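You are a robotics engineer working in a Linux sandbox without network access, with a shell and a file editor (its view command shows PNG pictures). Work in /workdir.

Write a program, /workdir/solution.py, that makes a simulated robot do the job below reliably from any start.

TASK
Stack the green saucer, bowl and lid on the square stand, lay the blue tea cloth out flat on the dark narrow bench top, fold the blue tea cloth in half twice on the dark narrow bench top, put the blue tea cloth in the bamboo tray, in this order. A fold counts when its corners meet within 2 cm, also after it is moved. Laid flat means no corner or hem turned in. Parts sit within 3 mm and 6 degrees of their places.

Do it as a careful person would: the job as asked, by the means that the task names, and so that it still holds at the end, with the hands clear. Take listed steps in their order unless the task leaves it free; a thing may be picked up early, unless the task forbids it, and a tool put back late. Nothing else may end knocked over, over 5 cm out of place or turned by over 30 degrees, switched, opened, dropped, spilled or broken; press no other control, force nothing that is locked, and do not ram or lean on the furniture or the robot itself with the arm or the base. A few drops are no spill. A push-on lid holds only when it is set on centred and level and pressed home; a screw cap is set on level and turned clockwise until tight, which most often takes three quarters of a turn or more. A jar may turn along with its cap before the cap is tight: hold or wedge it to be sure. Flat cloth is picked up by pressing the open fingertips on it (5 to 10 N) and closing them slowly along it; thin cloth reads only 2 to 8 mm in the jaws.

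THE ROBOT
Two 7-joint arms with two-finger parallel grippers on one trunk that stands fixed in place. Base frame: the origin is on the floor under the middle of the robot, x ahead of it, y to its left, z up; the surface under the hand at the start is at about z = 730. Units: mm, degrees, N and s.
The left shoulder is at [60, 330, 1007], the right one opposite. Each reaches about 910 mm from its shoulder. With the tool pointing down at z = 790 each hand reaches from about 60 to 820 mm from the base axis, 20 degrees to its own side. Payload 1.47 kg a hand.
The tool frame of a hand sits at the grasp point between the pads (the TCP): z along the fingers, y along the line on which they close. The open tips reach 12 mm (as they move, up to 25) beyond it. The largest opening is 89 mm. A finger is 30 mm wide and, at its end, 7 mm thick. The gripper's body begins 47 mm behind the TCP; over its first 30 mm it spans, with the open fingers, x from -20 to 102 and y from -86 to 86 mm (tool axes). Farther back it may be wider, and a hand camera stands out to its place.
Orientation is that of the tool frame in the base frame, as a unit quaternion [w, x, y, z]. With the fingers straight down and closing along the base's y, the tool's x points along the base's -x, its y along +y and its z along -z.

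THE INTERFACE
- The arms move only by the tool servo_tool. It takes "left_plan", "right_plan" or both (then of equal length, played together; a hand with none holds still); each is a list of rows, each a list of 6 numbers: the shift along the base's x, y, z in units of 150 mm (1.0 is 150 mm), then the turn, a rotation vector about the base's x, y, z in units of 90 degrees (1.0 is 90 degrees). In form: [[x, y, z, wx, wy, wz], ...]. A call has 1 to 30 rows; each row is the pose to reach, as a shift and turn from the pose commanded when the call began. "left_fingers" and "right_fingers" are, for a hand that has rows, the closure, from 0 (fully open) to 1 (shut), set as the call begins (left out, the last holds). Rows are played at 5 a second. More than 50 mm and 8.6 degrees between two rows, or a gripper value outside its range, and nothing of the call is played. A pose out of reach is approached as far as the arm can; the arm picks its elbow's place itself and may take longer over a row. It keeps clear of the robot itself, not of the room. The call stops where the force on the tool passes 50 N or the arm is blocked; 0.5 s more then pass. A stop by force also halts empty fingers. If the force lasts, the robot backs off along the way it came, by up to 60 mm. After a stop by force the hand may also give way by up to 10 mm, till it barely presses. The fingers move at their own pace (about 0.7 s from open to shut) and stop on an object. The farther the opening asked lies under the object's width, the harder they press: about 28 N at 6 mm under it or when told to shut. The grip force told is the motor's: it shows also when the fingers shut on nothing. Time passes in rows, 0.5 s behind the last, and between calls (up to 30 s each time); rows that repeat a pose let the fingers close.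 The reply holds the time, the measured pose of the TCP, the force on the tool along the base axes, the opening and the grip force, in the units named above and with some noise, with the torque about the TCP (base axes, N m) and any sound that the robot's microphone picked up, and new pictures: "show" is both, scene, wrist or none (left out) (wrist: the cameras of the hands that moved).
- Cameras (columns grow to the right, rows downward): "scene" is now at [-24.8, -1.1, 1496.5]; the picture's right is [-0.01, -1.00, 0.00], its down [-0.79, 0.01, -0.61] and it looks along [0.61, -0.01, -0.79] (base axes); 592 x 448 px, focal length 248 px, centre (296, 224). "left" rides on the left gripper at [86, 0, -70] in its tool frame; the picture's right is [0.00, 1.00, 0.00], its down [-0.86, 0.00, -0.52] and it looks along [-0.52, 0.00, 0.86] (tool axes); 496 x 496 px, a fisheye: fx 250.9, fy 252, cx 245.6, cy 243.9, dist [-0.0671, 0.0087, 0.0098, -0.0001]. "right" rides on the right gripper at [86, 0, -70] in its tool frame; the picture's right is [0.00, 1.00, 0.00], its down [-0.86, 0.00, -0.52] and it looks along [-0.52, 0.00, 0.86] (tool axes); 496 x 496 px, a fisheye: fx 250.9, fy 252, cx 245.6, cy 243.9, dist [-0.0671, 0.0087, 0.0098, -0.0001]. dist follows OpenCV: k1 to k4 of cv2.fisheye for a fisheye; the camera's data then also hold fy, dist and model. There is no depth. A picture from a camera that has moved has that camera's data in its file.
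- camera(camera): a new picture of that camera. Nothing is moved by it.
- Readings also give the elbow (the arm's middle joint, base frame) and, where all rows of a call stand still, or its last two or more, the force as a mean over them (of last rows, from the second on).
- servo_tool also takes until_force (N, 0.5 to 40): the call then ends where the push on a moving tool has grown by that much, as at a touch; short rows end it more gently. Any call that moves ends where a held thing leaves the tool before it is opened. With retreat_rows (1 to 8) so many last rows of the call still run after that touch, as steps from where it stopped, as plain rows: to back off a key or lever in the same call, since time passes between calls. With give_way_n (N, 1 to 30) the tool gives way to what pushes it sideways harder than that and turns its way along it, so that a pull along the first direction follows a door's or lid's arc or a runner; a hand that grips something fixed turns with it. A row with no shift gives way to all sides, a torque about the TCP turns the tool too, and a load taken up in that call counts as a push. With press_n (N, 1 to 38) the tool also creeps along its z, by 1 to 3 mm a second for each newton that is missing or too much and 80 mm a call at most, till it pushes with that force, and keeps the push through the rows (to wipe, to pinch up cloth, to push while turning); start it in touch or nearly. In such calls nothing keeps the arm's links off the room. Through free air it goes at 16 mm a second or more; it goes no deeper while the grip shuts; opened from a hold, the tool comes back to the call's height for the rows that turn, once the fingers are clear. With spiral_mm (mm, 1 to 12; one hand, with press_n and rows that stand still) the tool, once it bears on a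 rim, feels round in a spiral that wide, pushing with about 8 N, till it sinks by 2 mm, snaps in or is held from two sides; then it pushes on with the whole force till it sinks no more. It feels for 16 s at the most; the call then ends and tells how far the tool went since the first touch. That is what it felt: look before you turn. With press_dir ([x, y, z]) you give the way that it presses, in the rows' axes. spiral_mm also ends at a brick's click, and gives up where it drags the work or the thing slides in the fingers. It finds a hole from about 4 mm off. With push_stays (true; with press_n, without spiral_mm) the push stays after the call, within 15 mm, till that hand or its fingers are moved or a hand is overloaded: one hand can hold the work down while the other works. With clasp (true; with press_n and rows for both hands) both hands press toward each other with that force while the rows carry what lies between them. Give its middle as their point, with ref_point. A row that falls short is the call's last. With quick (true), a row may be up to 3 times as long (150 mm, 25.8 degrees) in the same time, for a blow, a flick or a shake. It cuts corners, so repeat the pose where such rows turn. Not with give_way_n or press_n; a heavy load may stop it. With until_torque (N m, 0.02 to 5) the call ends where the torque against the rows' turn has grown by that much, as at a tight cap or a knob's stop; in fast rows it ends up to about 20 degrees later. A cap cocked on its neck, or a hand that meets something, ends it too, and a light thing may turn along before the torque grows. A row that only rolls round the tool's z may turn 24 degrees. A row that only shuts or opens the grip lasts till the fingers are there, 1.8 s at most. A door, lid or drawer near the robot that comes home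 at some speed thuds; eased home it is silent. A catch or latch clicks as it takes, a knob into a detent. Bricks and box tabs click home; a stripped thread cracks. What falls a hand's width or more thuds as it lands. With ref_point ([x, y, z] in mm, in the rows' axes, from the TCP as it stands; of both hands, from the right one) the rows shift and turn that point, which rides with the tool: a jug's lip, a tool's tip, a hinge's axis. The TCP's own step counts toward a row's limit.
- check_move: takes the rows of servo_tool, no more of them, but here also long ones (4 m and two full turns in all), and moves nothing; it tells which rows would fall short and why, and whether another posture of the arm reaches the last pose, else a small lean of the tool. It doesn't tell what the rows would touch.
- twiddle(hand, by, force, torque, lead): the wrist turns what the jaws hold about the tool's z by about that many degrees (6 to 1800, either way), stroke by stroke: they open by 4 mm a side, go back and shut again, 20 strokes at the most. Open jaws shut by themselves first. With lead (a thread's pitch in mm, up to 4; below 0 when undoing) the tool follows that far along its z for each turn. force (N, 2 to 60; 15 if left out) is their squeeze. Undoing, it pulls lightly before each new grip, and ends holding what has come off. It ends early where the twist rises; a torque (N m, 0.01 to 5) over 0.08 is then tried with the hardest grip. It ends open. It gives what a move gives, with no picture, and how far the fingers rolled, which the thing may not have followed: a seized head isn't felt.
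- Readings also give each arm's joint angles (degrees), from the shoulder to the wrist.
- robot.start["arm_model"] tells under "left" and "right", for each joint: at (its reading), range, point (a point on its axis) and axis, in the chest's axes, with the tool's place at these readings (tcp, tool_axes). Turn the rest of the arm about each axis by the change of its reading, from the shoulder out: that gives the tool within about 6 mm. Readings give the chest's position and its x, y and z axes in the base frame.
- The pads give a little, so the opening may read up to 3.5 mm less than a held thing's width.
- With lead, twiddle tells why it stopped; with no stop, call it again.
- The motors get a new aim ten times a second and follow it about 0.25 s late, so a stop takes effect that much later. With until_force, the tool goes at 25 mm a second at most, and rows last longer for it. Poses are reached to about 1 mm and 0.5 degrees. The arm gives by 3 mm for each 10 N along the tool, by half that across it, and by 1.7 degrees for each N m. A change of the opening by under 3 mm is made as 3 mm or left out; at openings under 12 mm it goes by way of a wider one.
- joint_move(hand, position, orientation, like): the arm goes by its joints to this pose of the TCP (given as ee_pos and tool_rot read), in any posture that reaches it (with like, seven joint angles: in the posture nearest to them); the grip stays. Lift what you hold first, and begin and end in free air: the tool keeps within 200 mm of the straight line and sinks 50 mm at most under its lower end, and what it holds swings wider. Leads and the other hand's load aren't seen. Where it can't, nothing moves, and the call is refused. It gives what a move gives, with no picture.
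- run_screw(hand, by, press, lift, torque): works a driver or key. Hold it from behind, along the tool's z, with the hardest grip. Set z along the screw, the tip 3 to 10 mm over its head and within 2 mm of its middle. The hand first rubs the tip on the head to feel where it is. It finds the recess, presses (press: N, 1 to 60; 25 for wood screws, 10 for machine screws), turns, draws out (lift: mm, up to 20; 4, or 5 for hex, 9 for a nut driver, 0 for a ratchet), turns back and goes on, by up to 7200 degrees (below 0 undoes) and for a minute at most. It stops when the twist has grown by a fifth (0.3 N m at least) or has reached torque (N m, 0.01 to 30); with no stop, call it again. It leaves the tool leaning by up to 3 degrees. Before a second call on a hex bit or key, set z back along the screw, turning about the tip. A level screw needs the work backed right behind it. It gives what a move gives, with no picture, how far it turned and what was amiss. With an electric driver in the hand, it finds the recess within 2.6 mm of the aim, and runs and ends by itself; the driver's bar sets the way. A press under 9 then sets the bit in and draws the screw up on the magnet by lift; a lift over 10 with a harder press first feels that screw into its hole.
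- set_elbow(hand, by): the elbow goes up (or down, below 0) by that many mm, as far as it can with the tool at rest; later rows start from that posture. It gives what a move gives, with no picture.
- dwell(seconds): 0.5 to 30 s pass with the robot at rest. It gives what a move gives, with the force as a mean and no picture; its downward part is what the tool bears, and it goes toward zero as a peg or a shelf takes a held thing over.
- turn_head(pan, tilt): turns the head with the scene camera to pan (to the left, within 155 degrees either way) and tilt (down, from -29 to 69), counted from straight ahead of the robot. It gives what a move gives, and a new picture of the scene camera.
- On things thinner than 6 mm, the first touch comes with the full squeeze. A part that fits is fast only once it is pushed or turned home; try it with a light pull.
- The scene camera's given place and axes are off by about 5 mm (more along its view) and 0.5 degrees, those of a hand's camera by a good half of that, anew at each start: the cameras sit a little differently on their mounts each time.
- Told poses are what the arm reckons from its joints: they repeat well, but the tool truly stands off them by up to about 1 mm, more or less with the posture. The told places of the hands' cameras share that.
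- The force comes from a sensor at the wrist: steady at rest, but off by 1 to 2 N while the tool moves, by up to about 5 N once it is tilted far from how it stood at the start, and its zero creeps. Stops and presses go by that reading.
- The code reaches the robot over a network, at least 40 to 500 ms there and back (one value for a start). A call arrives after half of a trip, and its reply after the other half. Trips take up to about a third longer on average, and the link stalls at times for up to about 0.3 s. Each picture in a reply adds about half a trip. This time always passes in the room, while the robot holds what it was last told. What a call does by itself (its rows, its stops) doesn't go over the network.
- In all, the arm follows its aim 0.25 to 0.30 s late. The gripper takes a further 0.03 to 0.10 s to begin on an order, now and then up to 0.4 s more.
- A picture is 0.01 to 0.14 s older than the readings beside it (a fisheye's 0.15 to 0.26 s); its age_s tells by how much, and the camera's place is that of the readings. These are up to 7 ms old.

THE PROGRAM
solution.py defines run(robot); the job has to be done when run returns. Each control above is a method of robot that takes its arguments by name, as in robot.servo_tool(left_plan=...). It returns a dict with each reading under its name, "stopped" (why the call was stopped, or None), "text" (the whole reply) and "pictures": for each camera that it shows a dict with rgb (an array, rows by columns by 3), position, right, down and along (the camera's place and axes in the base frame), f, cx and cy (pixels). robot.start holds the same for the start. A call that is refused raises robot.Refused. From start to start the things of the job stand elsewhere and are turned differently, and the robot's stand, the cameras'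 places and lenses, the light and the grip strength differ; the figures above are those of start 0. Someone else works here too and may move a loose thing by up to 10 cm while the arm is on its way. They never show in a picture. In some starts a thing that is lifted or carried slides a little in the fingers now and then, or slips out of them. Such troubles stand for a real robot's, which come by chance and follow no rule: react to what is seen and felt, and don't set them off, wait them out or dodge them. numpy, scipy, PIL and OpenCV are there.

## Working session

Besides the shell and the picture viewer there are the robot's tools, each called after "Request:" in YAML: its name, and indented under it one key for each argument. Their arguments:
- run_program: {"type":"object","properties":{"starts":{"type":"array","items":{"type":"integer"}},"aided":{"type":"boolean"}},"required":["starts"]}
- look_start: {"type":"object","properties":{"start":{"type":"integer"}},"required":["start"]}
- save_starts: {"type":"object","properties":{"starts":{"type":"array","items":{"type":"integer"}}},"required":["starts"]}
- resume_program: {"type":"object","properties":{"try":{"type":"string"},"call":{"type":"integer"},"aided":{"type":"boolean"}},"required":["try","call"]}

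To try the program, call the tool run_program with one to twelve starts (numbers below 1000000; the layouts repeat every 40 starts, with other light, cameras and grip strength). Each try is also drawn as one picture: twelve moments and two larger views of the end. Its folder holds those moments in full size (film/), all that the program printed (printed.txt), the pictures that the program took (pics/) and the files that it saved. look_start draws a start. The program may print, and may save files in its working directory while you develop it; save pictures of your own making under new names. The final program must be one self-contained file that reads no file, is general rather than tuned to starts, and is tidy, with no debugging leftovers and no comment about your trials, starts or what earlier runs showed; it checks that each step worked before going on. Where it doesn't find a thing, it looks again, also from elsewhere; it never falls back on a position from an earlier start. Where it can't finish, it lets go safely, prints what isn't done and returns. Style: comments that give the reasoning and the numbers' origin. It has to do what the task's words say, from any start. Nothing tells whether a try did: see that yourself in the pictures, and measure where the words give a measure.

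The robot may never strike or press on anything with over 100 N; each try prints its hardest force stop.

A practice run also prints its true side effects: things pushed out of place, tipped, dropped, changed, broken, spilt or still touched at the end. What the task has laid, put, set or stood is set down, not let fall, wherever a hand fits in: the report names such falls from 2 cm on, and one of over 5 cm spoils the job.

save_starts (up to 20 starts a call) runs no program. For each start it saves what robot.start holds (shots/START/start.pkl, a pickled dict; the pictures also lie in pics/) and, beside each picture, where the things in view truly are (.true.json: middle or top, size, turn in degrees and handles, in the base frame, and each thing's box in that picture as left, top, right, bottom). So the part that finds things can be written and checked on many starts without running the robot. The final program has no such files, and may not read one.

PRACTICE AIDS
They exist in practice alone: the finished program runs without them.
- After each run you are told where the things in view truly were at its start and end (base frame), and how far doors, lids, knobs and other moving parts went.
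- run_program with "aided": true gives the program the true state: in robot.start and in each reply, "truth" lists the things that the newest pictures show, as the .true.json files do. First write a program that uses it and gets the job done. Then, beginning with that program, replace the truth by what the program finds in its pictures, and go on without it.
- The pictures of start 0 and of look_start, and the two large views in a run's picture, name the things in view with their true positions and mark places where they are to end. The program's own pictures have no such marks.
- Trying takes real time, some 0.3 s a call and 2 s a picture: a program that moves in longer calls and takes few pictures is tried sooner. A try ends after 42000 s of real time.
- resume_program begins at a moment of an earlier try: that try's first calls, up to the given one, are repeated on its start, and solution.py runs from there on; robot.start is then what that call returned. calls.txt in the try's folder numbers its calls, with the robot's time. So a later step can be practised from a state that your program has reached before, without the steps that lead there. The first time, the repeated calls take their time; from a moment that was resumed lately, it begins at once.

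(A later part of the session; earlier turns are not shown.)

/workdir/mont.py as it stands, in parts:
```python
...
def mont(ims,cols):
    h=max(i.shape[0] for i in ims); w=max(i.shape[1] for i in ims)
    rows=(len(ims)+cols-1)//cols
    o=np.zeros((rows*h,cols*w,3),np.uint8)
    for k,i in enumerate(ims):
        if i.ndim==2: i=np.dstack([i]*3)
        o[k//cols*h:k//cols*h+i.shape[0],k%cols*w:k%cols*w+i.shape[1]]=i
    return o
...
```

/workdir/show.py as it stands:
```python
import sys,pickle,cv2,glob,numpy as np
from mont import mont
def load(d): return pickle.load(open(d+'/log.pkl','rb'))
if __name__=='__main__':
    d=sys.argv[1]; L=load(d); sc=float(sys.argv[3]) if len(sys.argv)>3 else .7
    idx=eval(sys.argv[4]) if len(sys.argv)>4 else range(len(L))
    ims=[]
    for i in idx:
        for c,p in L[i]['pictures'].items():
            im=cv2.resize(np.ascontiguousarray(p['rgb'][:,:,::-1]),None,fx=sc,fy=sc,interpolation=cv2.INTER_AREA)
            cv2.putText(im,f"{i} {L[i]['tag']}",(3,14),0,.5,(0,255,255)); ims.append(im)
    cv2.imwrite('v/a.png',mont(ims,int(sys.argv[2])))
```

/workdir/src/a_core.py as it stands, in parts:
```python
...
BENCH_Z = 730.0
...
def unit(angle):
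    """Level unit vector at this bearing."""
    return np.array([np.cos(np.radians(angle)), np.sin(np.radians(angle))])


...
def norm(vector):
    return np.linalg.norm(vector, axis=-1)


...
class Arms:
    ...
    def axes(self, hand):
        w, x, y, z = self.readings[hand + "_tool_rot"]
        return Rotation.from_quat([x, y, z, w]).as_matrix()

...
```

```bash
cd /workdir; cat dev/base0.py; for f in e8 e10 e12 e19; do echo "#### $f"; cat dev/$f.py; done; cat t2.py; python3 t2.py | head -50
```

```text
import numpy as np, cv2, pickle, time
from scipy.spatial.transform import Rotation as Rot

R0 = np.diag([-1.0, 1.0, -1.0])
def rz(d): return Rot.from_euler('z', d, degrees=True).as_matrix()
def ry(d): return Rot.from_euler('y', d, degrees=True).as_matrix()
def rx(d): return Rot.from_euler('x', d, degrees=True).as_matrix()
def q2m(q): return Rot.from_quat([q[1], q[2], q[3], q[0]]).as_matrix()
def m2q(m):
    x, y, z, w = Rot.from_matrix(m).as_quat(); return [w, x, y, z]
def down(yaw=0, lean=0): return rz(yaw) @ ry(lean) @ R0

class Bot:
    def __init__(s, robot):
        s.r = robot; s.last = robot.start; s.n = 0; s.log = []
        s.cmd = {h: s.pose(h) for h in ('left', 'right')}
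    def pose(s, h): return np.array(s.last[h + '_ee_pos'], float), q2m(s.last[h + '_tool_rot'])
    def force(s, h): return np.array(s.last[h + '_contact_force'])
    def gap(s, h): return s.last[h + '_finger_gap']
    def joints(s, h): return s.last[h + '_joint angles']
    def note(s, rep, tag=''):
        s.last = {**s.last, **rep}
        s.log.append((tag, {k: v for k, v in rep.items()}))
        return rep
    def save(s, name='log.pkl'): pickle.dump(s.log, open(name, 'wb'))
    def path(s, ways, step=40, astep=8, fingers=None, hold=0, tag='', **kw):
        """ways: hand -> list of (pos, R)"""
        n = len(next(iter(ways.values())))
        cur = {h: s.cmd[h] for h in ways}; rows = {h: [] for h in ways}
        for i in range(n):
            tg = {h: (np.array(ways[h][i][0], float), cur[h][1] if ways[h][i][1] is None else ways[h][i][1]) for h in ways}
            rv = {h: Rot.from_matrix(tg[h][1] @ cur[h][1].T).as_rotvec() for h in ways}
            k = max(1, *[int(np.ceil(max(np.linalg.norm(tg[h][0] - cur[h][0]) / step, np.degrees(np.linalg.norm(rv[h])) / astep))) for h in ways])
            for j in range(1, k + 1):
                for h in ways:
                    rows[h].append((cur[h][0] + (tg[h][0] - cur[h][0]) * j / k, Rot.from_rotvec(rv[h] * j / k).as_matrix() @ cur[h][1]))
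            cur = tg
        for h in ways: rows[h] += [rows[h][-1]] * hold
        N = len(next(iter(rows.values()))); i = 0
        show = kw.pop('show', None)
        while i < N:
            m = min(30, N - i)
            # keep each call's whole turn well under half a turn
            for h in ways:
                for j in range(m):
                    if np.degrees(Rot.from_matrix(rows[h][i + j][1] @ s.cmd[h][1].T).magnitude()) > 150: m = min(m, j); break
            a = dict(kw)
            for h in ways:
                p0, r0 = s.cmd[h]
                a[h + '_plan'] = [[*((p - p0) / 150).tolist(), *(Rot.from_matrix(r @ r0.T).as_rotvec() / (np.pi / 2)).tolist()] for p, r in rows[h][i:i + m]]
                if fingers and h in fingers and i == 0: a[h + '_fingers'] = float(fingers[h])
            if show and i + m >= N: a['show'] = show
            rep = s.note(s.r.servo_tool(**a), tag)
            for h in ways: s.cmd[h] = rows[h][i + m - 1]
            short = [l for l in rep['text'].split('\n') if 'out of reach' in l]
            if short: print(tag, short)
            if rep['stopped'] or 'press_n' in kw or short:
                if rep['stopped']: print('stopped', tag, rep['stopped'])
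                for h in ways: s.cmd[h] = s.pose(h)
                if rep['stopped'] or short: break
            i += m
        return rep
    def go(s, h, p, R=None, fingers=None, **kw):
        return s.path({h: [(p, R)]}, fingers=None if fingers is None else {h: fingers}, **kw)
    def jm(s, h, p, R, like=None):
        a = dict(hand=h, position=list(map(float, p)), orientation=list(map(float, m2q(R))))
        if like is not None: a['like'] = list(map(float, like))
        rep = s.note(s.r.joint_move(**a), 'jm')
        s.cmd[h] = s.pose(h)
        return rep
    def cam(s, c, tag=''):
        return s.note(s.r.camera(camera=c), tag)
def truth(rep):
    t = rep.get('truth')
    if isinstance(t, dict): t = t.get('things', t)
    return {x['name']: x for x in t}

def brief(r, h):
    keep = ('clock', h + '_ee_pos', h + '_contact', h + '_finger', h + '_mean')
    std = ('left_', 'right_', 'chest', 'head', 'left joints', 'right joints')
    return ' | '.join(l for l in r['text'].split('\n') if l.startswith(keep) or not l.startswith(std))
def cloth(r):
    c = truth(r).get('blue tea cloth')
    return c and {k: c[k] for k in c if k not in ('name', 'box')}
TIP = 25.0
def tp(p, R): return (np.array(p, float) - TIP * R[:, 2], R)
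def sync(b):
    for h in b.cmd: b.cmd[h] = b.pose(h)

def spread(r):
    c=cloth(r)
    if not c: return None
    C=np.array(c['own_corners']); return [round(float(np.linalg.norm(C[i]-C[j]))) for i,j in ((0,3),(1,2),(0,1),(3,2),(0,2),(1,3))]
def S(r,h='right',tag=''):
    c=cloth(r)
    p=r.get(h+'_ee_pos',[0,0,0])
    print(tag,'t%.0f'%r.get('clock',0),[round(v) for v in p],'F',r.get(h+'_contact_force'),'gap',r.get(h+'_finger_gap'),r.get(h+'_finger_force'),c and [[round(v) for v in q] for q in c['own_corners']],c and c['lies_open'],spread(r))
def pinch(b,h,xy,yaw,op,F=10,steps=(36,14),up=8,z=730,show=None):
    r=b.path({h:[tp([*xy,z+90],down(yaw)),tp([*xy,z+8],down(yaw))]},fingers={h:1-op/89},hold=1)
    r=b.path({h:[b.cmd[h]]},hold=4,press_n=F); S(r,h)
    for g in steps:
        r=b.path({h:[b.cmd[h]]},hold=2,press_n=F,fingers={h:1-g/89}); S(r,h)
    p=b.pose(h)[0]
    r=b.go(h,p+[0,0,up],hold=1); sync(b)
    r=b.go(h,b.pose(h)[0],hold=5,fingers=1,show=show); S(r,h)
    return r
#### e8
def run(robot):
    b = Bot(robot)
    t0=time.time()
    w=106
    sg={'left':1,'right':-1}
    def B(r): return brief(r,'left')+'\n'+brief(r,'right')+'\n'+str(cloth(r))
    def both(pts, **kw):
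        return b.path({h: [([x, sg[h]*(w+d)+0, z], down(0)) for x,d,z in pts] for h in sg}, **kw)
    r=both([(300,0,1040),(205,0,1040)], step=25, hold=2, show='both', fingers={h:1 for h in sg}); print(B(r))
    r=both([(205,0,960)], step=25, hold=1, show='both'); print(B(r))
    r=both([(300,0,870),(400,0,790),(440,0,770),(480,0,759)], step=20, hold=1); print(B(r))
    r=both([(480,d,759) for d in (4,8,12,20,28,36,44)], fingers={'left':0.75,'right':0.75}); print(B(r))
    r=both([(480,44,800),(400,44,900)], step=35, hold=1); print(cloth(r))
    r=b.path({h:[([420,170*sg[h],900],down(sg[h]*60*k)) for k in (1,2,3)] for h in sg},astep=8.4,hold=1,show='both'); print(B(r))
    print(time.time()-t0)
    b.save()
#### e10
def run(robot):
    b = Bot(robot)
    t0=time.time()
    C=np.array(cloth(robot.start)['own_corners'])[:,:2]
    nr,nl,fl,fr=C
    op=36; inset=17; lean=35
    yaw={'left':90,'right':-270}
    sg={'left':1,'right':-1}
    pick={'left':(fl+nl)/2+[0,-inset],'right':(fr+nr)/2+[0,inset]}
    def both(f, **kw): return b.path({h: f(h) for h in yaw}, **kw)
    def B(r): return brief(r,'left')+'\n'+brief(r,'right')+'\n'+str(cloth(r))
    r=both(lambda h:[tp([*pick[h],830],down(yaw[h])),tp([*pick[h],737],down(yaw[h]))],fingers={h:1-op/89 for h in yaw},hold=1); print(B(r))
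    r=both(lambda h:[b.cmd[h]],hold=4,press_n=7); print(B(r))
    r=both(lambda h:[b.cmd[h]],hold=4,press_n=7,fingers={h:1 for h in yaw},show='wrist'); print(B(r))
    r=both(lambda h:[tp([*(pick[h]),750],down(yaw[h]))],step=10,hold=1); print(B(r)); sync(b)
    r=both(lambda h:[tp([*(pick[h]),890],down(yaw[h]))],step=20,hold=2,show='both'); print(B(r))
    def pts(P): return lambda h:[tp([x,pick[h][1],z],ry(l)@down(yaw[h])) for x,z,l in P]
    r=both(pts([(190,890,0),(190,820,0)]),step=20,hold=1,show='scene'); print(B(r))
    r=both(pts([(250,785,0),(310,760,lean/2),(375,742,lean)]),step=20,hold=1,show='both'); print(B(r))
    r=both(pts([(375,742,lean)]),hold=2,fingers={h:.7 for h in yaw},show='wrist'); print(B(r))
    r=both(pts([(400,775,lean),(330,860,0)]),hold=1,show='both'); print(B(r))
    b.save()
    print(time.time()-t0)
#### e12
def run(robot):
    b = Bot(robot)
    r=b.go('left',[380,350,1000])
    mid=np.array([MX,2.]); op=OP; F=FF; lean=35
    h='right'
    r=b.path({h:[tp([*mid,860],down(-225)),tp([*mid,830],down(-180)),tp([*mid,735],down(-180))]},fingers={h:1-op/89},hold=1)
    r=b.path({h:[b.cmd[h]]},hold=4,press_n=F); S(r)
    for g in STEPS:
        r=b.path({h:[b.cmd[h]]},hold=2,press_n=F,fingers={h:1-g/89}); S(r)
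    p=b.pose(h)[0]
    r=b.go(h,p+[0,0,UP],hold=1); S(r); sync(b)
    r=b.go(h,b.pose(h)[0],hold=5,fingers=1,show='wrist'); S(r)
    r=b.path({h:[tp([*mid,900],down(-180))]},step=20,hold=2,show='wrist'); S(r)
    r=b.path({h:[tp([*mid,900],down(-90))]},step=20,hold=0)
    def pts(P): return {h:[tp([x,mid[1],z],ry(l)@down(-90)) for x,z,l in P]}
    r=b.path(pts([(190,900,0),(190,810,0)]),step=20,hold=1); S(r)
    r=b.path(pts([(250,780,0),(310,760,lean/2),(365,744,lean)]),step=20,hold=1); S(r)
    r=b.path(pts([(365,744,lean)]),hold=2,fingers={h:.7})
    r=b.path(pts([(395,780,lean),(320,880,0)]),hold=1,show='wrist'); S(r)
MX=305;OP=60;FF=10;STEPS=[36,14];UP=8
#### e19
def run(robot):
    b = Bot(robot); h='right'
    yaw=-180; c=np.array([388-13,Y]);
    b.path({h:[tp([350,10,860],down(-180))]})
    pinch(b,h,c,yaw,OP,steps=STEPS,up=5)
    r=b.path({h:[tp([*c+[8,0],740],down(yaw))]},step=15,hold=1,show='wrist'); S(r)
    X=397+Y-12
    r=b.path({h:[tp([415,Y-15,740],down(-210)),tp([X+20,-45,740],down(-240)),tp([X+4,-90,740],down(-270)),tp([X,-125,742],down(-270))]},step=15,hold=1); S(r)
    r=b.path({h:[tp([X,-155,754],down(-270)),tp([X,-200,754],down(-270))]},step=12,hold=1,show='wrist'); S(r)
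    r=b.path({h:[tp([X,-250,748],down(-270))]},step=12,hold=1); S(r)
    r=b.path({h:[tp([X,-322,742],down(-270))]},step=12,hold=1); S(r)
    r=b.path({h:[b.cmd[h]]},hold=3,fingers={h:1-14/89})
    r=b.path({h:[b.cmd[h]]},hold=4,press_n=6); S(r)
    for g in (OP+4,):
        r=b.path({h:[b.cmd[h]]},hold=3,press_n=6,fingers={h:1-g/89}); S(r,h)
    r=b.path({h:[tp([397,-322,800],down(-270)),tp([397,-250,880],down(-270))]},step=25,hold=1,show='wrist'); S(r)
OP=42;STEPS=(27,14);Y=8
from lay import T
import numpy as np
L=np.array([60,330]);Rr=np.array([60,-330])
for s in range(40):
    t=T(s); b=t['dark narrow bench top']['top']; e=b[0]-214; w=b[0]+214
    o=[]
    for n in('square brewing stand','green saucer','brewing bowl','brewing bowl lid'):
        if n not in t: o.append('   --   '); continue
        c=np.array(t[n]['centre'][:2]); o.append('%3.0f,%3.0f r%3.0f'%(c[0]-e,c[1]-b[1],np.hypot(*(c-L))))
    C=np.array(t['blue tea cloth']['own_corners'])
    print('%2d e%3.0f y%4.0f'%(s,e,b[1]),'|'.join(o),'||',' '.join('%3.0f,%3.0f%s'%(c[0]-e,c[1]-b[1],' ' if c[2]<734 else '^') for c in C))
 0 e410 y-265 275,556 r626|269,714 r630| 68,672 r425|106,515 r463 || 262,274  264,379  345,412  289,188 
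 1 e210 y-265 272,496 r433|333,653 r486|128,579 r278|110,460 r293 || 184,235  170,332  273,365  214,145 
 2 e410 y-215 262,499 r614|317,674 r679|128,639 r487| 92,384 r470 || 300,218  281,335  423,304  344,156 
 3 e210 y-265 290,478 r455|345,624 r496|112,463 r293|133,676 r294 || 286,250  278,364  355,398  326,180 
 4 e310 y-265 266,535 r519|354,672 r609|104,663 r360| 38,556 r291 || 212,223  196,341  341,345  235,155 
 5 e310 y-265 254,506 r512|213,677 r470| 86,663 r343| 62,541 r317 || 216,219  203,339  304,356  258,130 
 6 e410 y-265 211,535 r564|199,693 r558| 56,635 r408| 67,423 r451 || 204,287  199,404  226,371^ 269,229 
 7 e310 y-265 251,538 r504|234,671 r490|127,689 r389| 64,511 r325 || 279,267  285,380  297,336^ 309,195 
 8 e310 y-265 167,503 r427|310,639 r562| 69,680 r330| 25,490 r294 || 208,201^ 192,318  229,295^ 249,146 
 9 e410 y-265 268,476 r629|314,639 r665|113,627 r464|112,479 r476 || 260,224  256,327  336,359  283,142 
10 e310 y-265 297,535 r550|276,714 r539| 73,653 r328|134,534 r389 || 211,239  158,323  264,359  251,152 
11 e410 y-265 313,520 r667|309,706 r668|104,515 r461| 62,614 r412 || 308,200  281,310  374,331  335,123 
12 e410 y-265 218,483 r579|204,653 r557| 72,642 r425| 56,504 r416 || 181,224  193,340  288,251^ 245,144 
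13 e410 y-165 222,476 r572|193,648 r564| 32,635 r407| 74,418 r431 || 293,213^ 280,331  396,343  338,157 
14 e210 y-265 240,500 r401|330,649 r483|131,650 r286| 70,514 r234 || 255,217  243,345  359,375^ 287,155 
15 e410 y-265 258,529 r612|175,675 r531| 67,649 r420|111,457 r481 || 233,291  205,397  264,432  271,206 
16 e310 y-215 299,488 r552|350,657 r610|143,683 r417| 73,582 r325 || 257,204  229,303  336,331  281,137 
17 e310 y-265 262,519 r518|294,692 r553| 95,645 r349| 73,414 r370 || 239,221  202,322  263,362  288,141 
18 e410 y-215 307,487 r660|273,638 r630|110,637 r469| 73,529 r423 || 214,228  231,338  346,340  257,147 
19 e360 y-215 167,485 r471|233,642 r542|112,652 r426| 27,552 r327 || 241,222  230,332  361,334  245,148 
20 e360 y-265 259,496 r568|307,660 r610|155,682 r463|105,420 r441 || 187,252  166,353  235,397  232,168 
21 e310 y-265 258,573 r508|259,732 r527| 75,659 r331| 60,392 r371 || 296,215  279,322  356,360  335,152 
22 e310 y-215 286,482 r540|240,653 r502| 80,583 r332| 82,352 r384 || 245,237  217,340  317,361  262,168 
23 e310 y-215 261,526 r511|286,669 r550| 90,644 r354|102,358 r399 || 251,240  238,334  317,364  259,141 
24 e310 y-165 242,482 r492|214,609 r478| 89,377 r359| 67,690 r372 || 249,221^ 250,347  342,367  294,148 
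25 e360 y-215 283,506 r584|291,651 r600|122,615 r428| 41,430 r360 || 181,225  177,336  287,373  244,150 
26 e310 y-265 217,502 r476|206,663 r461| 60,620 r311| 59,501 r323 || 307,224  278,309  340,355  350,128 
27 e510 y-265 216,464 r679|258,666 r712|112,623 r563| 59,499 r518 || 258,273  232,385  371,379  284,198 
28 e310 y-265 299,466 r564|272,639 r524| 49,682 r311| 46,482 r317 || 186,266  149,359  202,404  237,184 
29 e410 y-265 226,500 r584|281,653 r634| 72,672 r429| 63,470 r432 || 235,253  185,344  276,386  248,171 
30 e410 y-215 265,522 r615|172,658 r534| 24,651 r389|141,455 r499 || 274,269  245,381  318,432  341,204 
31 e410 y-265 211,509 r568|298,675 r653|157,660 r511| 67,520 r424 || 220,226  211,348  309,383  287,169 
32 e460 y-165  88,364 r505|211,620 r624| 64,675 r498| 62,578 r469 || 286,209  236,315  363,361  308,131 
33 e410 y-265 174,497 r533|276,647 r628| 62,642 r415| 36,524 r392 || 287,199  285,319  356,360  345,133 
34 e310 y-265 219,495 r480|356,695 r614|105,627 r356| 63,483 r332 || 187,232  225,345  316,363^ 199,157 
35 e260 y-215 105,376 r349|245,610 r450| 78,689 r313|102,525 r303 || 313,210  288,307  364,353  350,120 
36 e310 y-265 214,478 r479|228,661 r483| 55,683 r317| 80,528 r337 || 261,221  222,336  347,377  298,148 
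37 e360 y-265 278,505 r585|338,669 r642|125,660 r430| 28,668 r336 || 273,240  236,335  372,361  290,161 
38 e410 y-265 316,486 r675|373,651 r725|178,643 r530| 92,525 r448 || 272,214  219,327  296,374^ 335,175 
39 e410 y-165 285,513 r635|262,667 r636|117,586 r476|155,471 r506 || 239,221  186,303  226,377  304,165 
```

```bash
cd /workdir; python3 -c "
import json
for t in json.load(open('shots/0/pics/000_scene.true.json'))['things']:
    if any(k in t['name'] for k in ['cloth','stand','tray','saucer','bowl','bench']): print(t)
"; cat mont.py; python3 -c "
import pickle
s=pickle.load(open('shots/0/start.pkl','rb'))
print({k:(v if k not in('pictures','arm_model','text') else '...') for k,v in s.items()})
print({k:{a:b for a,b in v.items() if a!='rgb'} for k,v in s['pictures'].items()})
"
```

```text
{'name': 'square brewing stand', 'centre': [685.0, 291.0, 737.0], 'size': [120.0, 120.0, 14.0], 'yaw': -162.0, 'tilt': 0, 'foot_top_z': [730.0, 744.0], 'box': [206, 187, 239, 215]}
{'name': 'green saucer', 'centre': [679.0, 449.0, 739.0], 'size': [80.0, 78.0, 19.0], 'yaw': 128.0, 'tilt': 0, 'foot_top_z': [730.0, 749.0], 'box': [173, 193, 193, 207]}
{'name': 'brewing bowl', 'centre': [478.0, 407.0, 753.0], 'size': [72.0, 70.0, 47.0], 'yaw': 20.0, 'tilt': 0, 'foot_top_z': [730.0, 777.0], 'box': [166, 228, 187, 246]}
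{'name': 'brewing bowl lid', 'centre': [516.0, 250.0, 743.0], 'size': [59.0, 59.0, 26.0], 'yaw': 66.0, 'tilt': 0, 'foot_top_z': [730.0, 756.0], 'box': [218, 228, 234, 241]}
{'name': 'blue tea cloth', 'centre': [691.0, 57.0, 746.0], 'corners': [[617.0, 42.0, 742.0], [699.0, -77.0, 731.0], [790.0, 30.0, 731.0], [755.0, 147.0, 731.0]], 'top_z': 783.0, 'own_corners': [[672.0, 9.0, 731.0], [674.0, 114.0, 731.0], [755.0, 147.0, 731.0], [699.0, -77.0, 731.0]], 'lies_open': 0.33, 'box': [258, 184, 309, 213]}
{'name': 'dark narrow bench top', 'top': [624.0, -265.0, 730.0], 'size': [1450.0, 428.0], 'yaw': -90.0}
{'name': 'cloth tray', 'top': [600.0, -255.0, 735.0], 'size': [180.0, 180.0], 'yaw': -90.0}
{'name': 'bamboo tray', 'centre': [600.0, -255.0, 739.0], 'size': [190.0, 190.0, 18.0], 'yaw': -90.0, 'tilt': 0, 'foot_top_z': [730.0, 748.0], 'box': [330, 197, 384, 235]}
import cv2,numpy as np,sys
def mont(ims,cols):
    h=max(i.shape[0] for i in ims); w=max(i.shape[1] for i in ims)
    rows=(len(ims)+cols-1)//cols
    o=np.zeros((rows*h,cols*w,3),np.uint8)
    for k,i in enumerate(ims):
        if i.ndim==2: i=np.dstack([i]*3)
        o[k//cols*h:k//cols*h+i.shape[0],k%cols*w:k%cols*w+i.shape[1]]=i
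    return o
if __name__=='__main__':
    cv2.imwrite(sys.argv[1],mont([cv2.imread(f) for f in sys.argv[3:]],int(sys.argv[2])))
{'stopped': None, 'text': '...', 'clock': 0.0, 'left_ee_pos': [476.2, 278.8, 1004.7], 'left_tool_rot': [0.0, -0.001, 1.0, 0.0], 'left_contact_force': [0.0, 0.0, 0.0], 'left_moment': [0.0, 0.0, 0.0], 'left_finger_gap': 88.8, 'left_finger_force': 0.1, 'left_joint angles': [77.4, -25.4, -60.6, 121.4, -23.0, 73.1, -153.6], 'left_elbow': [81.9, 440.0, 1283.0], 'right_ee_pos': [382.3, -83.2, 1076.1], 'right_tool_rot': [0.001, -0.001, 1.0, 0.0], 'right_contact_force': [0.0, 0.0, 0.0], 'right_moment': [0.0, 0.0, 0.0], 'right_finger_gap': 88.8, 'right_finger_force': 0.1, 'right_joint angles': [42.1, -14.3, -4.0, 113.9, -1.1, 80.2, -141.7], 'right_elbow': [47.0, -346.9, 1304.2], 'chest position': [0.1, -0.1, 1007.1], 'chest axes': [[1.0, 0.0004, 0.0], [-0.0004, 1.0, 0.0], [0.0, 0.0, 1.0]], 'head pan, tilt': [-0.8, 52.1], 'pictures': '...', 'arm_model': '...'}
{'scene': {'position': array([-2.4800e+01, -1.1000e+00,  1.4965e+03]), 'right': array([-0.0139, -0.9999,  0.    ]), 'down': array([-0.7895,  0.011 , -0.6137]), 'along': array([ 0.6136, -0.0085, -0.7896]), 'f': 247.5, 'cx': 296.0, 'cy': 224.0, 'age_s': 0.025}, 'right': {'position': array([ 296. ,  -84.1, 1145.3]), 'right': array([-0.0015,  1.    ,  0.0012]), 'down': array([8.56e-01, 7.00e-04, 5.17e-01]), 'along': array([ 0.517 ,  0.0017, -0.856 ]), 'f': 250.9, 'cx': 245.6, 'cy': 243.9, 'fy': 252.0, 'dist': array([-0.0671,  0.0087,  0.0098, -0.0001]), 'model': 'fisheye', 'age_s': 0.186}, 'left': {'position': array([ 390.1,  278.4, 1075. ]), 'right': array([-0.0013,  1.    ,  0.0011]), 'down': array([8.566e-01, 5.000e-04, 5.161e-01]), 'along': array([ 0.5161,  0.0016, -0.8566]), 'f': 250.9, 'cx': 245.6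, 'cy': 243.9, 'fy': 252.0, 'dist': array([-0.0671,  0.0087,  0.0098, -0.0001]), 'model': 'fisheye', 'age_s': 0.237}}
```

```bash
cd /workdir; python3 show.py runs/026_start14 4 0.8 "[0,1,2,3,4,5,6,7,8,9,10,11]"; ls runs/026_start14 runs/026_start14/film
```

```text
runs/026_start14:
calls.txt
film
film.png
log.pkl
pics
printed.txt
solution.py

runs/026_start14/film:
00_0s.png
01_16s.png
02_21s.png
03_35s.png
04_48s.png
05_53s.png
06_64s.png
07_71s.png
08_83s.png
09_98s.png
10_104s.png
11_113s.png
```

View /workdir/v/a.png

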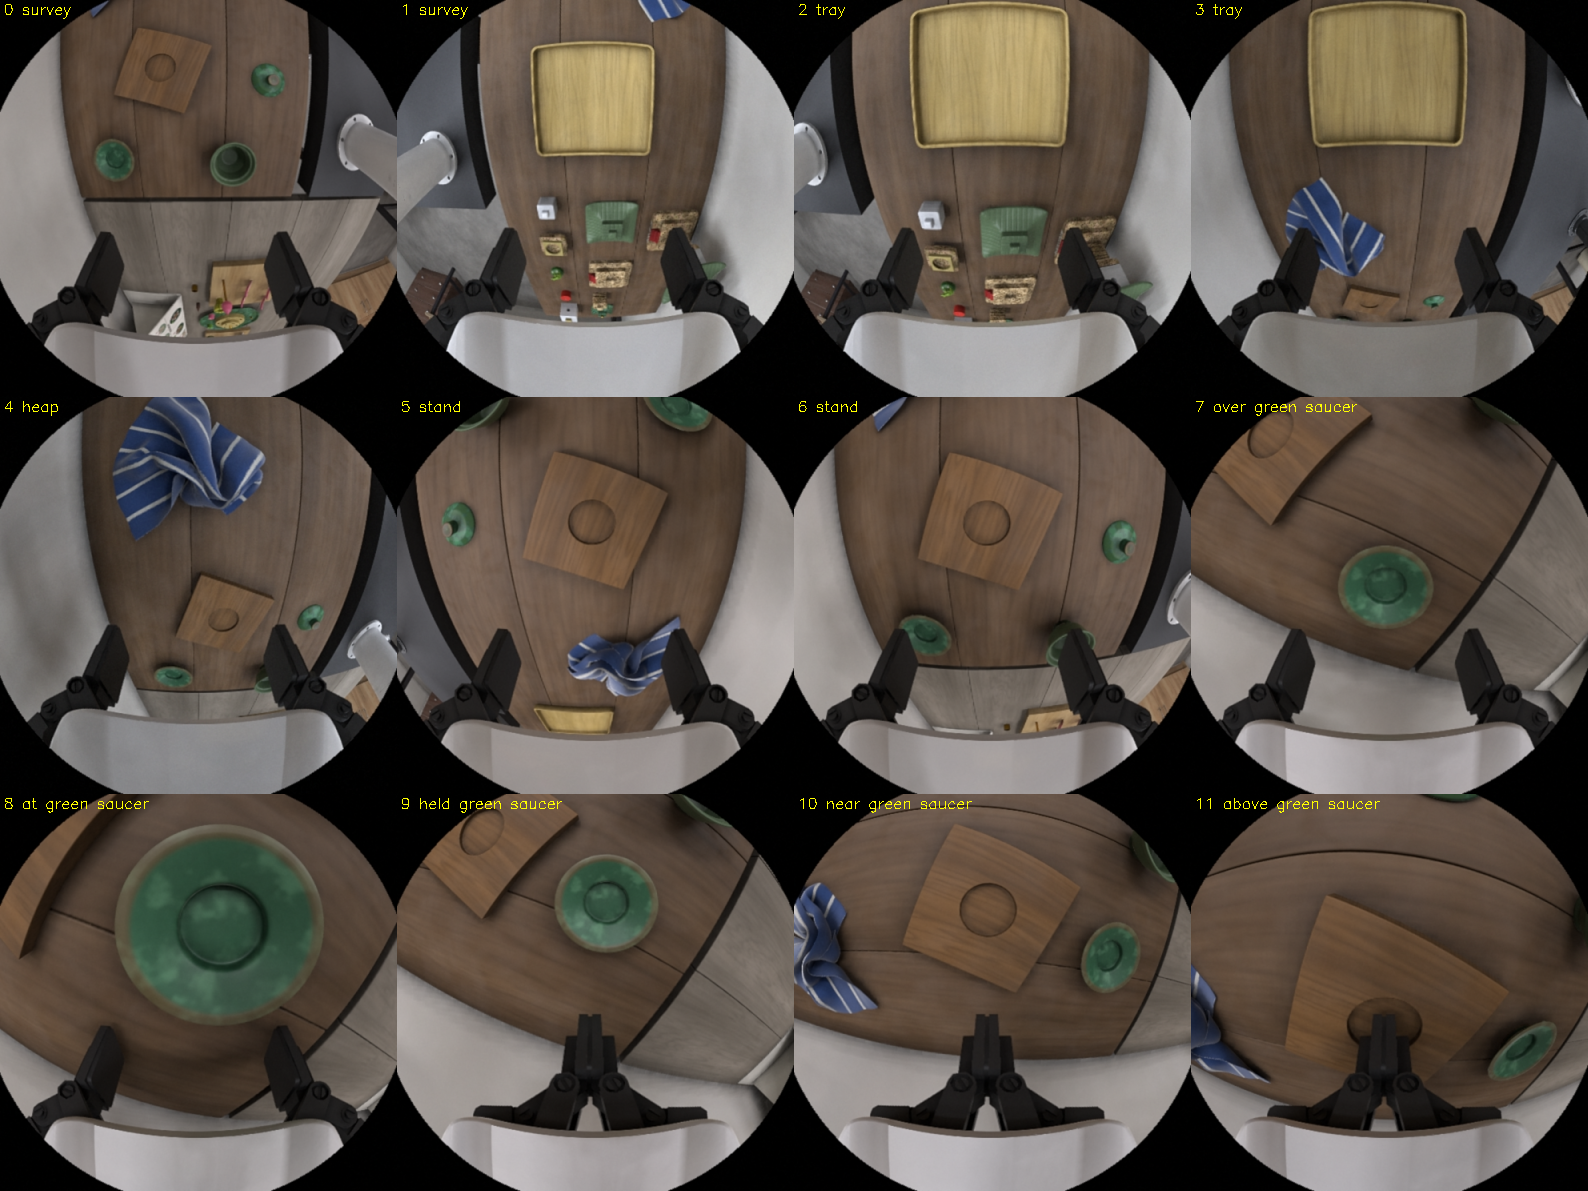

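```bash
cd /workdir; cat > src/b_view.py <<'EOF'


# ---------------------------------------------------------------- pictures

class View:
    """One picture of a hand's camera, with the place it was taken from.

    `offset` is how far the camera sits off its told place, along its own axes.
    """

    def __init__(self, picture, offset=(0.0, 0.0, 0.0)):
        self.picture = picture
        self.axes = np.array([picture["right"], picture["down"], picture["along"]], float)
        self.place = np.array(picture["position"], float) + np.asarray(offset) @ self.axes
        # The gripper's white body fills the foot of the picture and shows the colour cast.
        rgb = np.asarray(picture["rgb"], np.float32)
        white = np.median(rgb[440:470, 200:300].reshape(-1, 3), axis=0)
        self.rgb = rgb * (white.mean() / white)

    def project(self, points):
        """Pixels (column, row) of base-frame points, by OpenCV's fisheye model."""
        pic = self.picture
        ray = (np.asarray(points, float) - self.place) @ self.axes.T
        across = np.maximum(norm(ray[..., :2]), 1e-9)
        angle = np.arctan2(across, ray[..., 2])
        bent = np.minimum(angle, 1.3)   # the polynomial means nothing outside the picture
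        scale = angle * np.polyval([*pic["dist"][::-1], 1.0], bent ** 2) / across
        return np.stack([pic["cx"] + pic["f"] * ray[..., 0] * scale, pic["cy"] + pic["fy"] * ray[..., 1] * scale], -1)


class TopView:
    """A square of one level of a picture, redrawn as from straight above. Rows run along x, columns along y.

    Colours are logarithms of ratios, which shade and exposure hardly change:
    `red` is ln(R/G), `blue` is ln(B/G). The fingers reach up to row 280 of the
    picture, so only what lies above counts as `seen`, unless `last_row` says otherwise.
    """

    def __init__(self, view, centre, half, z=BENCH_Z, step=1.0, last_row=280):
        self.step = step
        ticks = np.arange(-round(half / step), round(half / step) + 1) * step
        self.xy = np.stack(np.meshgrid(centre[0] + ticks, centre[1] + ticks, indexing="ij"), -1)
        pixels = view.project(np.dstack([self.xy, np.full(self.xy.shape[:2], z)])).astype(np.float32)
        self.rgb = cv2.remap(view.rgb, pixels[..., 0], pixels[..., 1], cv2.INTER_LINEAR)
        self.seen = (norm(pixels - 246) < 262) & (pixels.min(-1) > 1) & (pixels[..., 0] < 494) \
            & (pixels[..., 1] < last_row)
        r, g, b = np.moveaxis(np.log(cv2.GaussianBlur(self.rgb, (0, 0), 1.0) + 4), -1, 0)
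        self.light, self.red, self.blue = (r + g + b) / 3, r - g, b - g

    def point(self, cell):
        """Place of a (row, column)."""
        return self.xy[0, 0] + np.asarray(cell, float) * self.step

    def edges(self):
        """Edges as complex numbers: twice their normal's bearing, and a size that levels off at 1."""
        tensor = np.zeros(self.seen.shape, complex)
        energy = np.zeros(self.seen.shape)
        # Wood's grain is mostly in the brightness, so a change of hue counts for more.
        for channel in (self.light, 2.5 * self.red, 2.5 * self.blue):
            along_x, along_y = np.gradient(channel)
            tensor += (along_x + 1j * along_y) ** 2
            energy += along_x ** 2 + along_y ** 2
        return self.seen * tensor / (energy + 0.04 ** 2)

    def match(self, outline, edges):
        """For each cell, the share of an outline centred there that runs along edges."""
        points, normals = outline
        reach = int(np.abs(points).max() / self.step) + 2
        kernel = np.zeros((2 * reach + 1,) * 2, complex)
        cells = points / self.step + reach
        low = np.floor(cells).astype(int)
        for corner in np.ndindex(2, 2):
            share = np.prod(1 - np.abs(cells - low - corner), axis=1)
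            np.add.at(kernel, tuple((low + corner).T), share * np.exp(2j * np.radians(normals)) / len(points))
        return sum(cv2.filter2D(part(edges).astype(np.float32), -1, part(kernel).astype(np.float32),
                                borderType=cv2.BORDER_CONSTANT) for part in (np.real, np.imag))

    def peak(self, scores):
        """The best score and its place, to a fraction of a cell."""
        row, column = np.unravel_index(np.argmax(scores[1:-1, 1:-1]), np.subtract(scores.shape, 2))
        near = scores[row:row + 3, column:column + 3]
        return near[1, 1], self.point([row + 1 + summit(near[:, 1]), column + 1 + summit(near[1])])


def summit(three):
    """Where a parabola through three evenly spaced values peaks, counted from the middle one."""
    bend = 2 * three[1] - three[0] - three[2]
    return float(np.clip((three[2] - three[0]) / (2 * bend), -1, 1)) if bend > 0 else 0.0


def circle(radius):
    """An outline: points and the bearings of their normals."""
    angles = np.linspace(0, 360, int(12 * radius), endpoint=False)
    return radius * unit(angles).T, angles


def square(width, yaw):
    along = np.linspace(-0.45, 0.45, int(2 * width)) * width    # the corners are rounded
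    sides = yaw + np.arange(0, 360, 90)
    return (np.vstack([unit(a) * width / 2 + np.outer(along, unit(a + 90)) for a in sides]),
            np.repeat(sides, len(along)))


def joined(*outlines):
    return tuple(np.concatenate(column) for column in zip(*outlines))
EOF
cat > tv.py <<'EOF'
import sys,glob,pickle,cv2,numpy as np
from mont import mont
from show import load
for f in sorted(glob.glob('src/[a-y]_*.py')): exec(open(f).read())
def pic(e): return list(e['pictures'].values())[0]
def img(t,scale=1):
    im=np.ascontiguousarray(np.clip(t.rgb*1.3,0,255).astype(np.uint8)[::-1,::-1,::-1]); 
    return cv2.resize(im,None,fx=scale,fy=scale) if scale!=1 else im
def px(t,p,scale=1):
    c=(np.asarray(p)[:2]-t.xy[0,0])/t.step; n=t.xy.shape[0]-1
    return (int(round((n-c[1]+.5)*scale-.5)),int(round((n-c[0]+.5)*scale-.5)))
def gray(a,lo,hi): return np.ascontiguousarray(np.clip((a-lo)/(hi-lo)*255,0,255).astype(np.uint8)[::-1,::-1])
EOF
cat > t4.py <<'EOF'
from tv import *
ims=[]
for d in ('runs/026_start0','runs/026_start14'):
    L=load(d)
    for i,e in enumerate(L):
        v=View(pic(e)); T=e['truth']
        for name,R,z in (('green saucer',40,-1),('brewing bowl',36,-1),('brewing bowl lid',29.5,-20)):
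            if name not in T or not e['tag'].endswith(name) : continue
            c=np.array(T[name]['centre'][:2]); top=T[name]['foot_top_z'][1]
            res=[]
            for dz in np.arange(-8,8.1,1):
                t=TopView(v,c,60,top+z+dz,0.5,last_row=390); s=t.match(circle(R),t.edges()); s[norm(t.xy-c)>12]=0
                sc,p=t.peak(s); res.append((round(float(sc),2),dz,np.round(p-c,1)))
            print(d[-2:],i,e['tag'],max(res,key=lambda r:r[0]),res[8])
            t=TopView(v,c,60,top+z,0.5,last_row=390); im=img(t); cv2.circle(im,px(t,c),int(R*2),(0,0,255)); ims+=[im,gray(abs(t.edges()),0,1)]
        if e['tag']=='stand':
            S=T['square brewing stand']; c=np.array(S['centre'][:2])
            res=[]
            for dz in np.arange(-8,8.1,2):
                t=TopView(v,c,100,744+dz,0.75); s=t.match(joined(square(120,S['yaw']),circle(21)),t.edges()); sc,p=t.peak(s); res.append((round(float(sc),2),dz,np.round(p-c,1)))
            print(i,'stand',res)
            t=TopView(v,c,90,744,0.75); ims+=[img(t),gray(abs(t.edges()),0,1)]
cv2.imwrite('v/a.png',mont(ims[:40],8))
EOF
python3 t4.py
```

```text
5 stand [(0.43, np.float64(-8.0), array([5.2, 5.3])), (0.44, np.float64(-6.0), array([ 7. , -1.7])), (0.45, np.float64(-4.0), array([ 6.6, -1. ])), (0.45, np.float64(-2.0), array([ 6. , -0.2])), (0.47, np.float64(0.0), array([4., 3.])), (0.62, np.float64(2.0), array([3. , 1.8])), (0.74, np.float64(4.0), array([2.7, 2.2])), (0.77, np.float64(6.0), array([2.8, 2.6])), (0.74, np.float64(8.0), array([2.9, 3.2]))]
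6 stand [(0.41, np.float64(-8.0), array([ 2.3, -4.1])), (0.42, np.float64(-6.0), array([ 1.7, -4.1])), (0.42, np.float64(-4.0), array([ 1.1, -4.2])), (0.42, np.float64(-2.0), array([ 0.5, -4.1])), (0.46, np.float64(0.0), array([-0.9, -3.1])), (0.62, np.float64(2.0), array([-2.6, -3.6])), (0.72, np.float64(4.0), array([-2.6, -3.9])), (0.74, np.float64(6.0), array([-2.5, -4.3])), (0.7, np.float64(8.0), array([-2.2, -4.7]))]
t0 7 over green saucer (0.83, np.float64(6.0), array([-4.6, -0.4])) (0.6, np.float64(0.0), array([1.1, 0. ]))
t0 8 at green saucer (0.88, np.float64(-6.0), array([6.2, 7.3])) (0.68, np.float64(0.0), array([ 0.9, -0.5]))
t0 9 held green saucer (0.85, np.float64(-5.0), array([7.3, 7.3])) (0.72, np.float64(0.0), array([5.5, 5.1]))
t0 10 near green saucer (0.86, np.float64(-6.0), array([9.1, 5.3])) (0.76, np.float64(0.0), array([6.1, 3.9]))
t0 11 above green saucer (0.87, np.float64(-6.0), array([9.3, 5.3])) (0.69, np.float64(0.0), array([-1. ,  4.7]))
t0 12 done green saucer (0.88, np.float64(5.0), array([-4.6,  1.3])) (0.55, np.float64(0.0), array([-1.6, -0.9]))
t0 13 over brewing bowl (0.94, np.float64(6.0), array([-4.4,  0. ])) (0.8, np.float64(0.0), array([-3.3,  1.2]))
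t0 14 at brewing bowl (0.9, np.float64(7.0), array([-4.9, -0.8])) (0.46, np.float64(0.0), array([3.1, 4.6]))
t0 15 held brewing bowl (0.9, np.float64(7.0), array([-4.4, -0.6])) (0.44, np.float64(0.0), array([8.3, 7.8]))
t0 16 near brewing bowl (0.9, np.float64(6.0), array([-4. ,  0.2])) (0.46, np.float64(0.0), array([8.9, 3. ]))
t0 17 above brewing bowl (0.88, np.float64(6.0), array([-4.2,  0.3])) (0.49, np.float64(0.0), array([8.8, 3.5]))
t0 18 done brewing bowl (0.94, np.float64(8.0), array([-3.7,  0.8])) (0.77, np.float64(0.0), array([-1.4,  1.9]))
t0 19 over brewing bowl lid (0.96, np.float64(3.0), array([-6.8,  0.3])) (0.95, np.float64(0.0), array([-5.6,  0.6]))
t0 20 at brewing bowl lid (0.63, np.float64(5.0), array([-6.7, -0.4])) (0.58, np.float64(0.0), array([-4.8,  0. ]))
t0 21 held brewing bowl lid (0.6, np.float64(2.0), array([-5.4,  1.1])) (0.57, np.float64(0.0), array([-4. ,  1.1]))
t0 22 near brewing bowl lid (0.59, np.float64(3.0), array([-5.5,  0.6])) (0.54, np.float64(0.0), array([-4.7,  0.1]))
t0 23 above brewing bowl lid (0.59, np.float64(2.0), array([-5.3,  0.9])) (0.54, np.float64(0.0), array([-3.7,  1.2]))
t0 24 done brewing bowl lid (0.79, np.float64(5.0), array([-4.2,  0.5])) (0.71, np.float64(0.0), array([-2.8,  0.8]))
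5 stand [(0.44, np.float64(-8.0), array([-5.3,  4.2])), (0.45, np.float64(-6.0), array([0.8, 1.7])), (0.45, np.float64(-4.0), array([0.5, 1.6])), (0.49, np.float64(-2.0), array([-1.2,  0.9])), (0.63, np.float64(0.0), array([-3. ,  1.4])), (0.75, np.float64(2.0), array([-3. ,  1.6])), (0.79, np.float64(4.0), array([-3. ,  1.9])), (0.78, np.float64(6.0), array([-2.9,  2.4])), (0.72, np.float64(8.0), array([-2.6,  3.2]))]
6 stand [(0.43, np.float64(-8.0), array([-2.6, -1.2])), (0.44, np.float64(-6.0), array([ 3.7, -3.5])), (0.43, np.float64(-4.0), array([ 3.6, -3.5])), (0.46, np.float64(-2.0), array([ 2.7, -2.2])), (0.6, np.float64(0.0), array([ 1.9, -0.6])), (0.73, np.float64(2.0), array([ 1.9, -1. ])), (0.78, np.float64(4.0), array([ 1.9, -1.5])), (0.77, np.float64(6.0), array([ 2., -2.])), (0.71, np.float64(8.0), array([ 2.1, -2.5]))]
14 7 over green saucer (0.84, np.float64(5.0), array([-0.7, -2.6])) (0.58, np.float64(0.0), array([1.1, 1.5]))
14 8 at green saucer (0.94, np.float64(-6.0), array([ 1.1, -0.1])) (0.73, np.float64(0.0), array([-3.5,  0.2]))
14 9 held green saucer (0.89, np.float64(5.0), array([-0.9, -3. ])) (0.65, np.float64(0.0), array([ 1.4, -2.1]))
14 10 near green saucer (0.8, np.float64(5.0), array([-2.4, -2.2])) (0.62, np.float64(0.0), array([-1.4, -0.2]))
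14 11 above green saucer (0.76, np.float64(6.0), array([-2.1, -2. ])) (0.67, np.float64(0.0), array([6.7, 3.9]))
14 12 done green saucer (0.69, np.float64(-8.0), array([3.1, 9.7])) (0.64, np.float64(0.0), array([0.2, 1.1]))
14 13 over brewing bowl (0.93, np.float64(5.0), array([ 1.5, -1.7])) (0.87, np.float64(0.0), array([3. , 1.9]))
14 14 at brewing bowl (0.9, np.float64(5.0), array([ 1.5, -1.3])) (0.66, np.float64(0.0), array([-0.4,  5.9]))
14 15 held brewing bowl (0.87, np.float64(6.0), array([ 1.3, -2.4])) (0.58, np.float64(0.0), array([-0.3,  6.2]))
14 16 near brewing bowl (0.93, np.float64(5.0), array([-2.2, -2.4])) (0.52, np.float64(0.0), array([ 5.4, -4.6]))
14 17 above brewing bowl (0.92, np.float64(4.0), array([-1.2, -2.3])) (0.61, np.float64(0.0), array([ 5.9, -0.3]))
14 18 done brewing bowl (0.95, np.float64(4.0), array([-1.9, -1.9])) (0.87, np.float64(0.0), array([ 1.8, -1.6]))
14 19 over brewing bowl lid (0.96, np.float64(3.0), array([ 1.6, -3. ])) (0.95, np.float64(0.0), array([ 1.7, -1.7]))
14 20 at brewing bowl lid (0.59, np.float64(4.0), array([ 1.2, -4. ])) (0.57, np.float64(0.0), array([ 0.9, -2.3]))
14 21 held brewing bowl lid (0.6, np.float64(5.0), array([ 1.6, -3.7])) (0.58, np.float64(0.0), array([ 1.5, -1.7]))
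14 22 near brewing bowl lid (0.65, np.float64(4.0), array([-4., -2.])) (0.6, np.float64(0.0), array([-2.7, -1.7]))
14 23 above brewing bowl lid (0.58, np.float64(-1.0), array([-2.6, -1.7])) (0.58, np.float64(0.0), array([-3.2, -1.7]))
14 24 done brewing bowl lid (0.8, np.float64(3.0), array([-3.8, -2.1])) (0.77, np.float64(0.0), array([-2.3, -2. ]))
```

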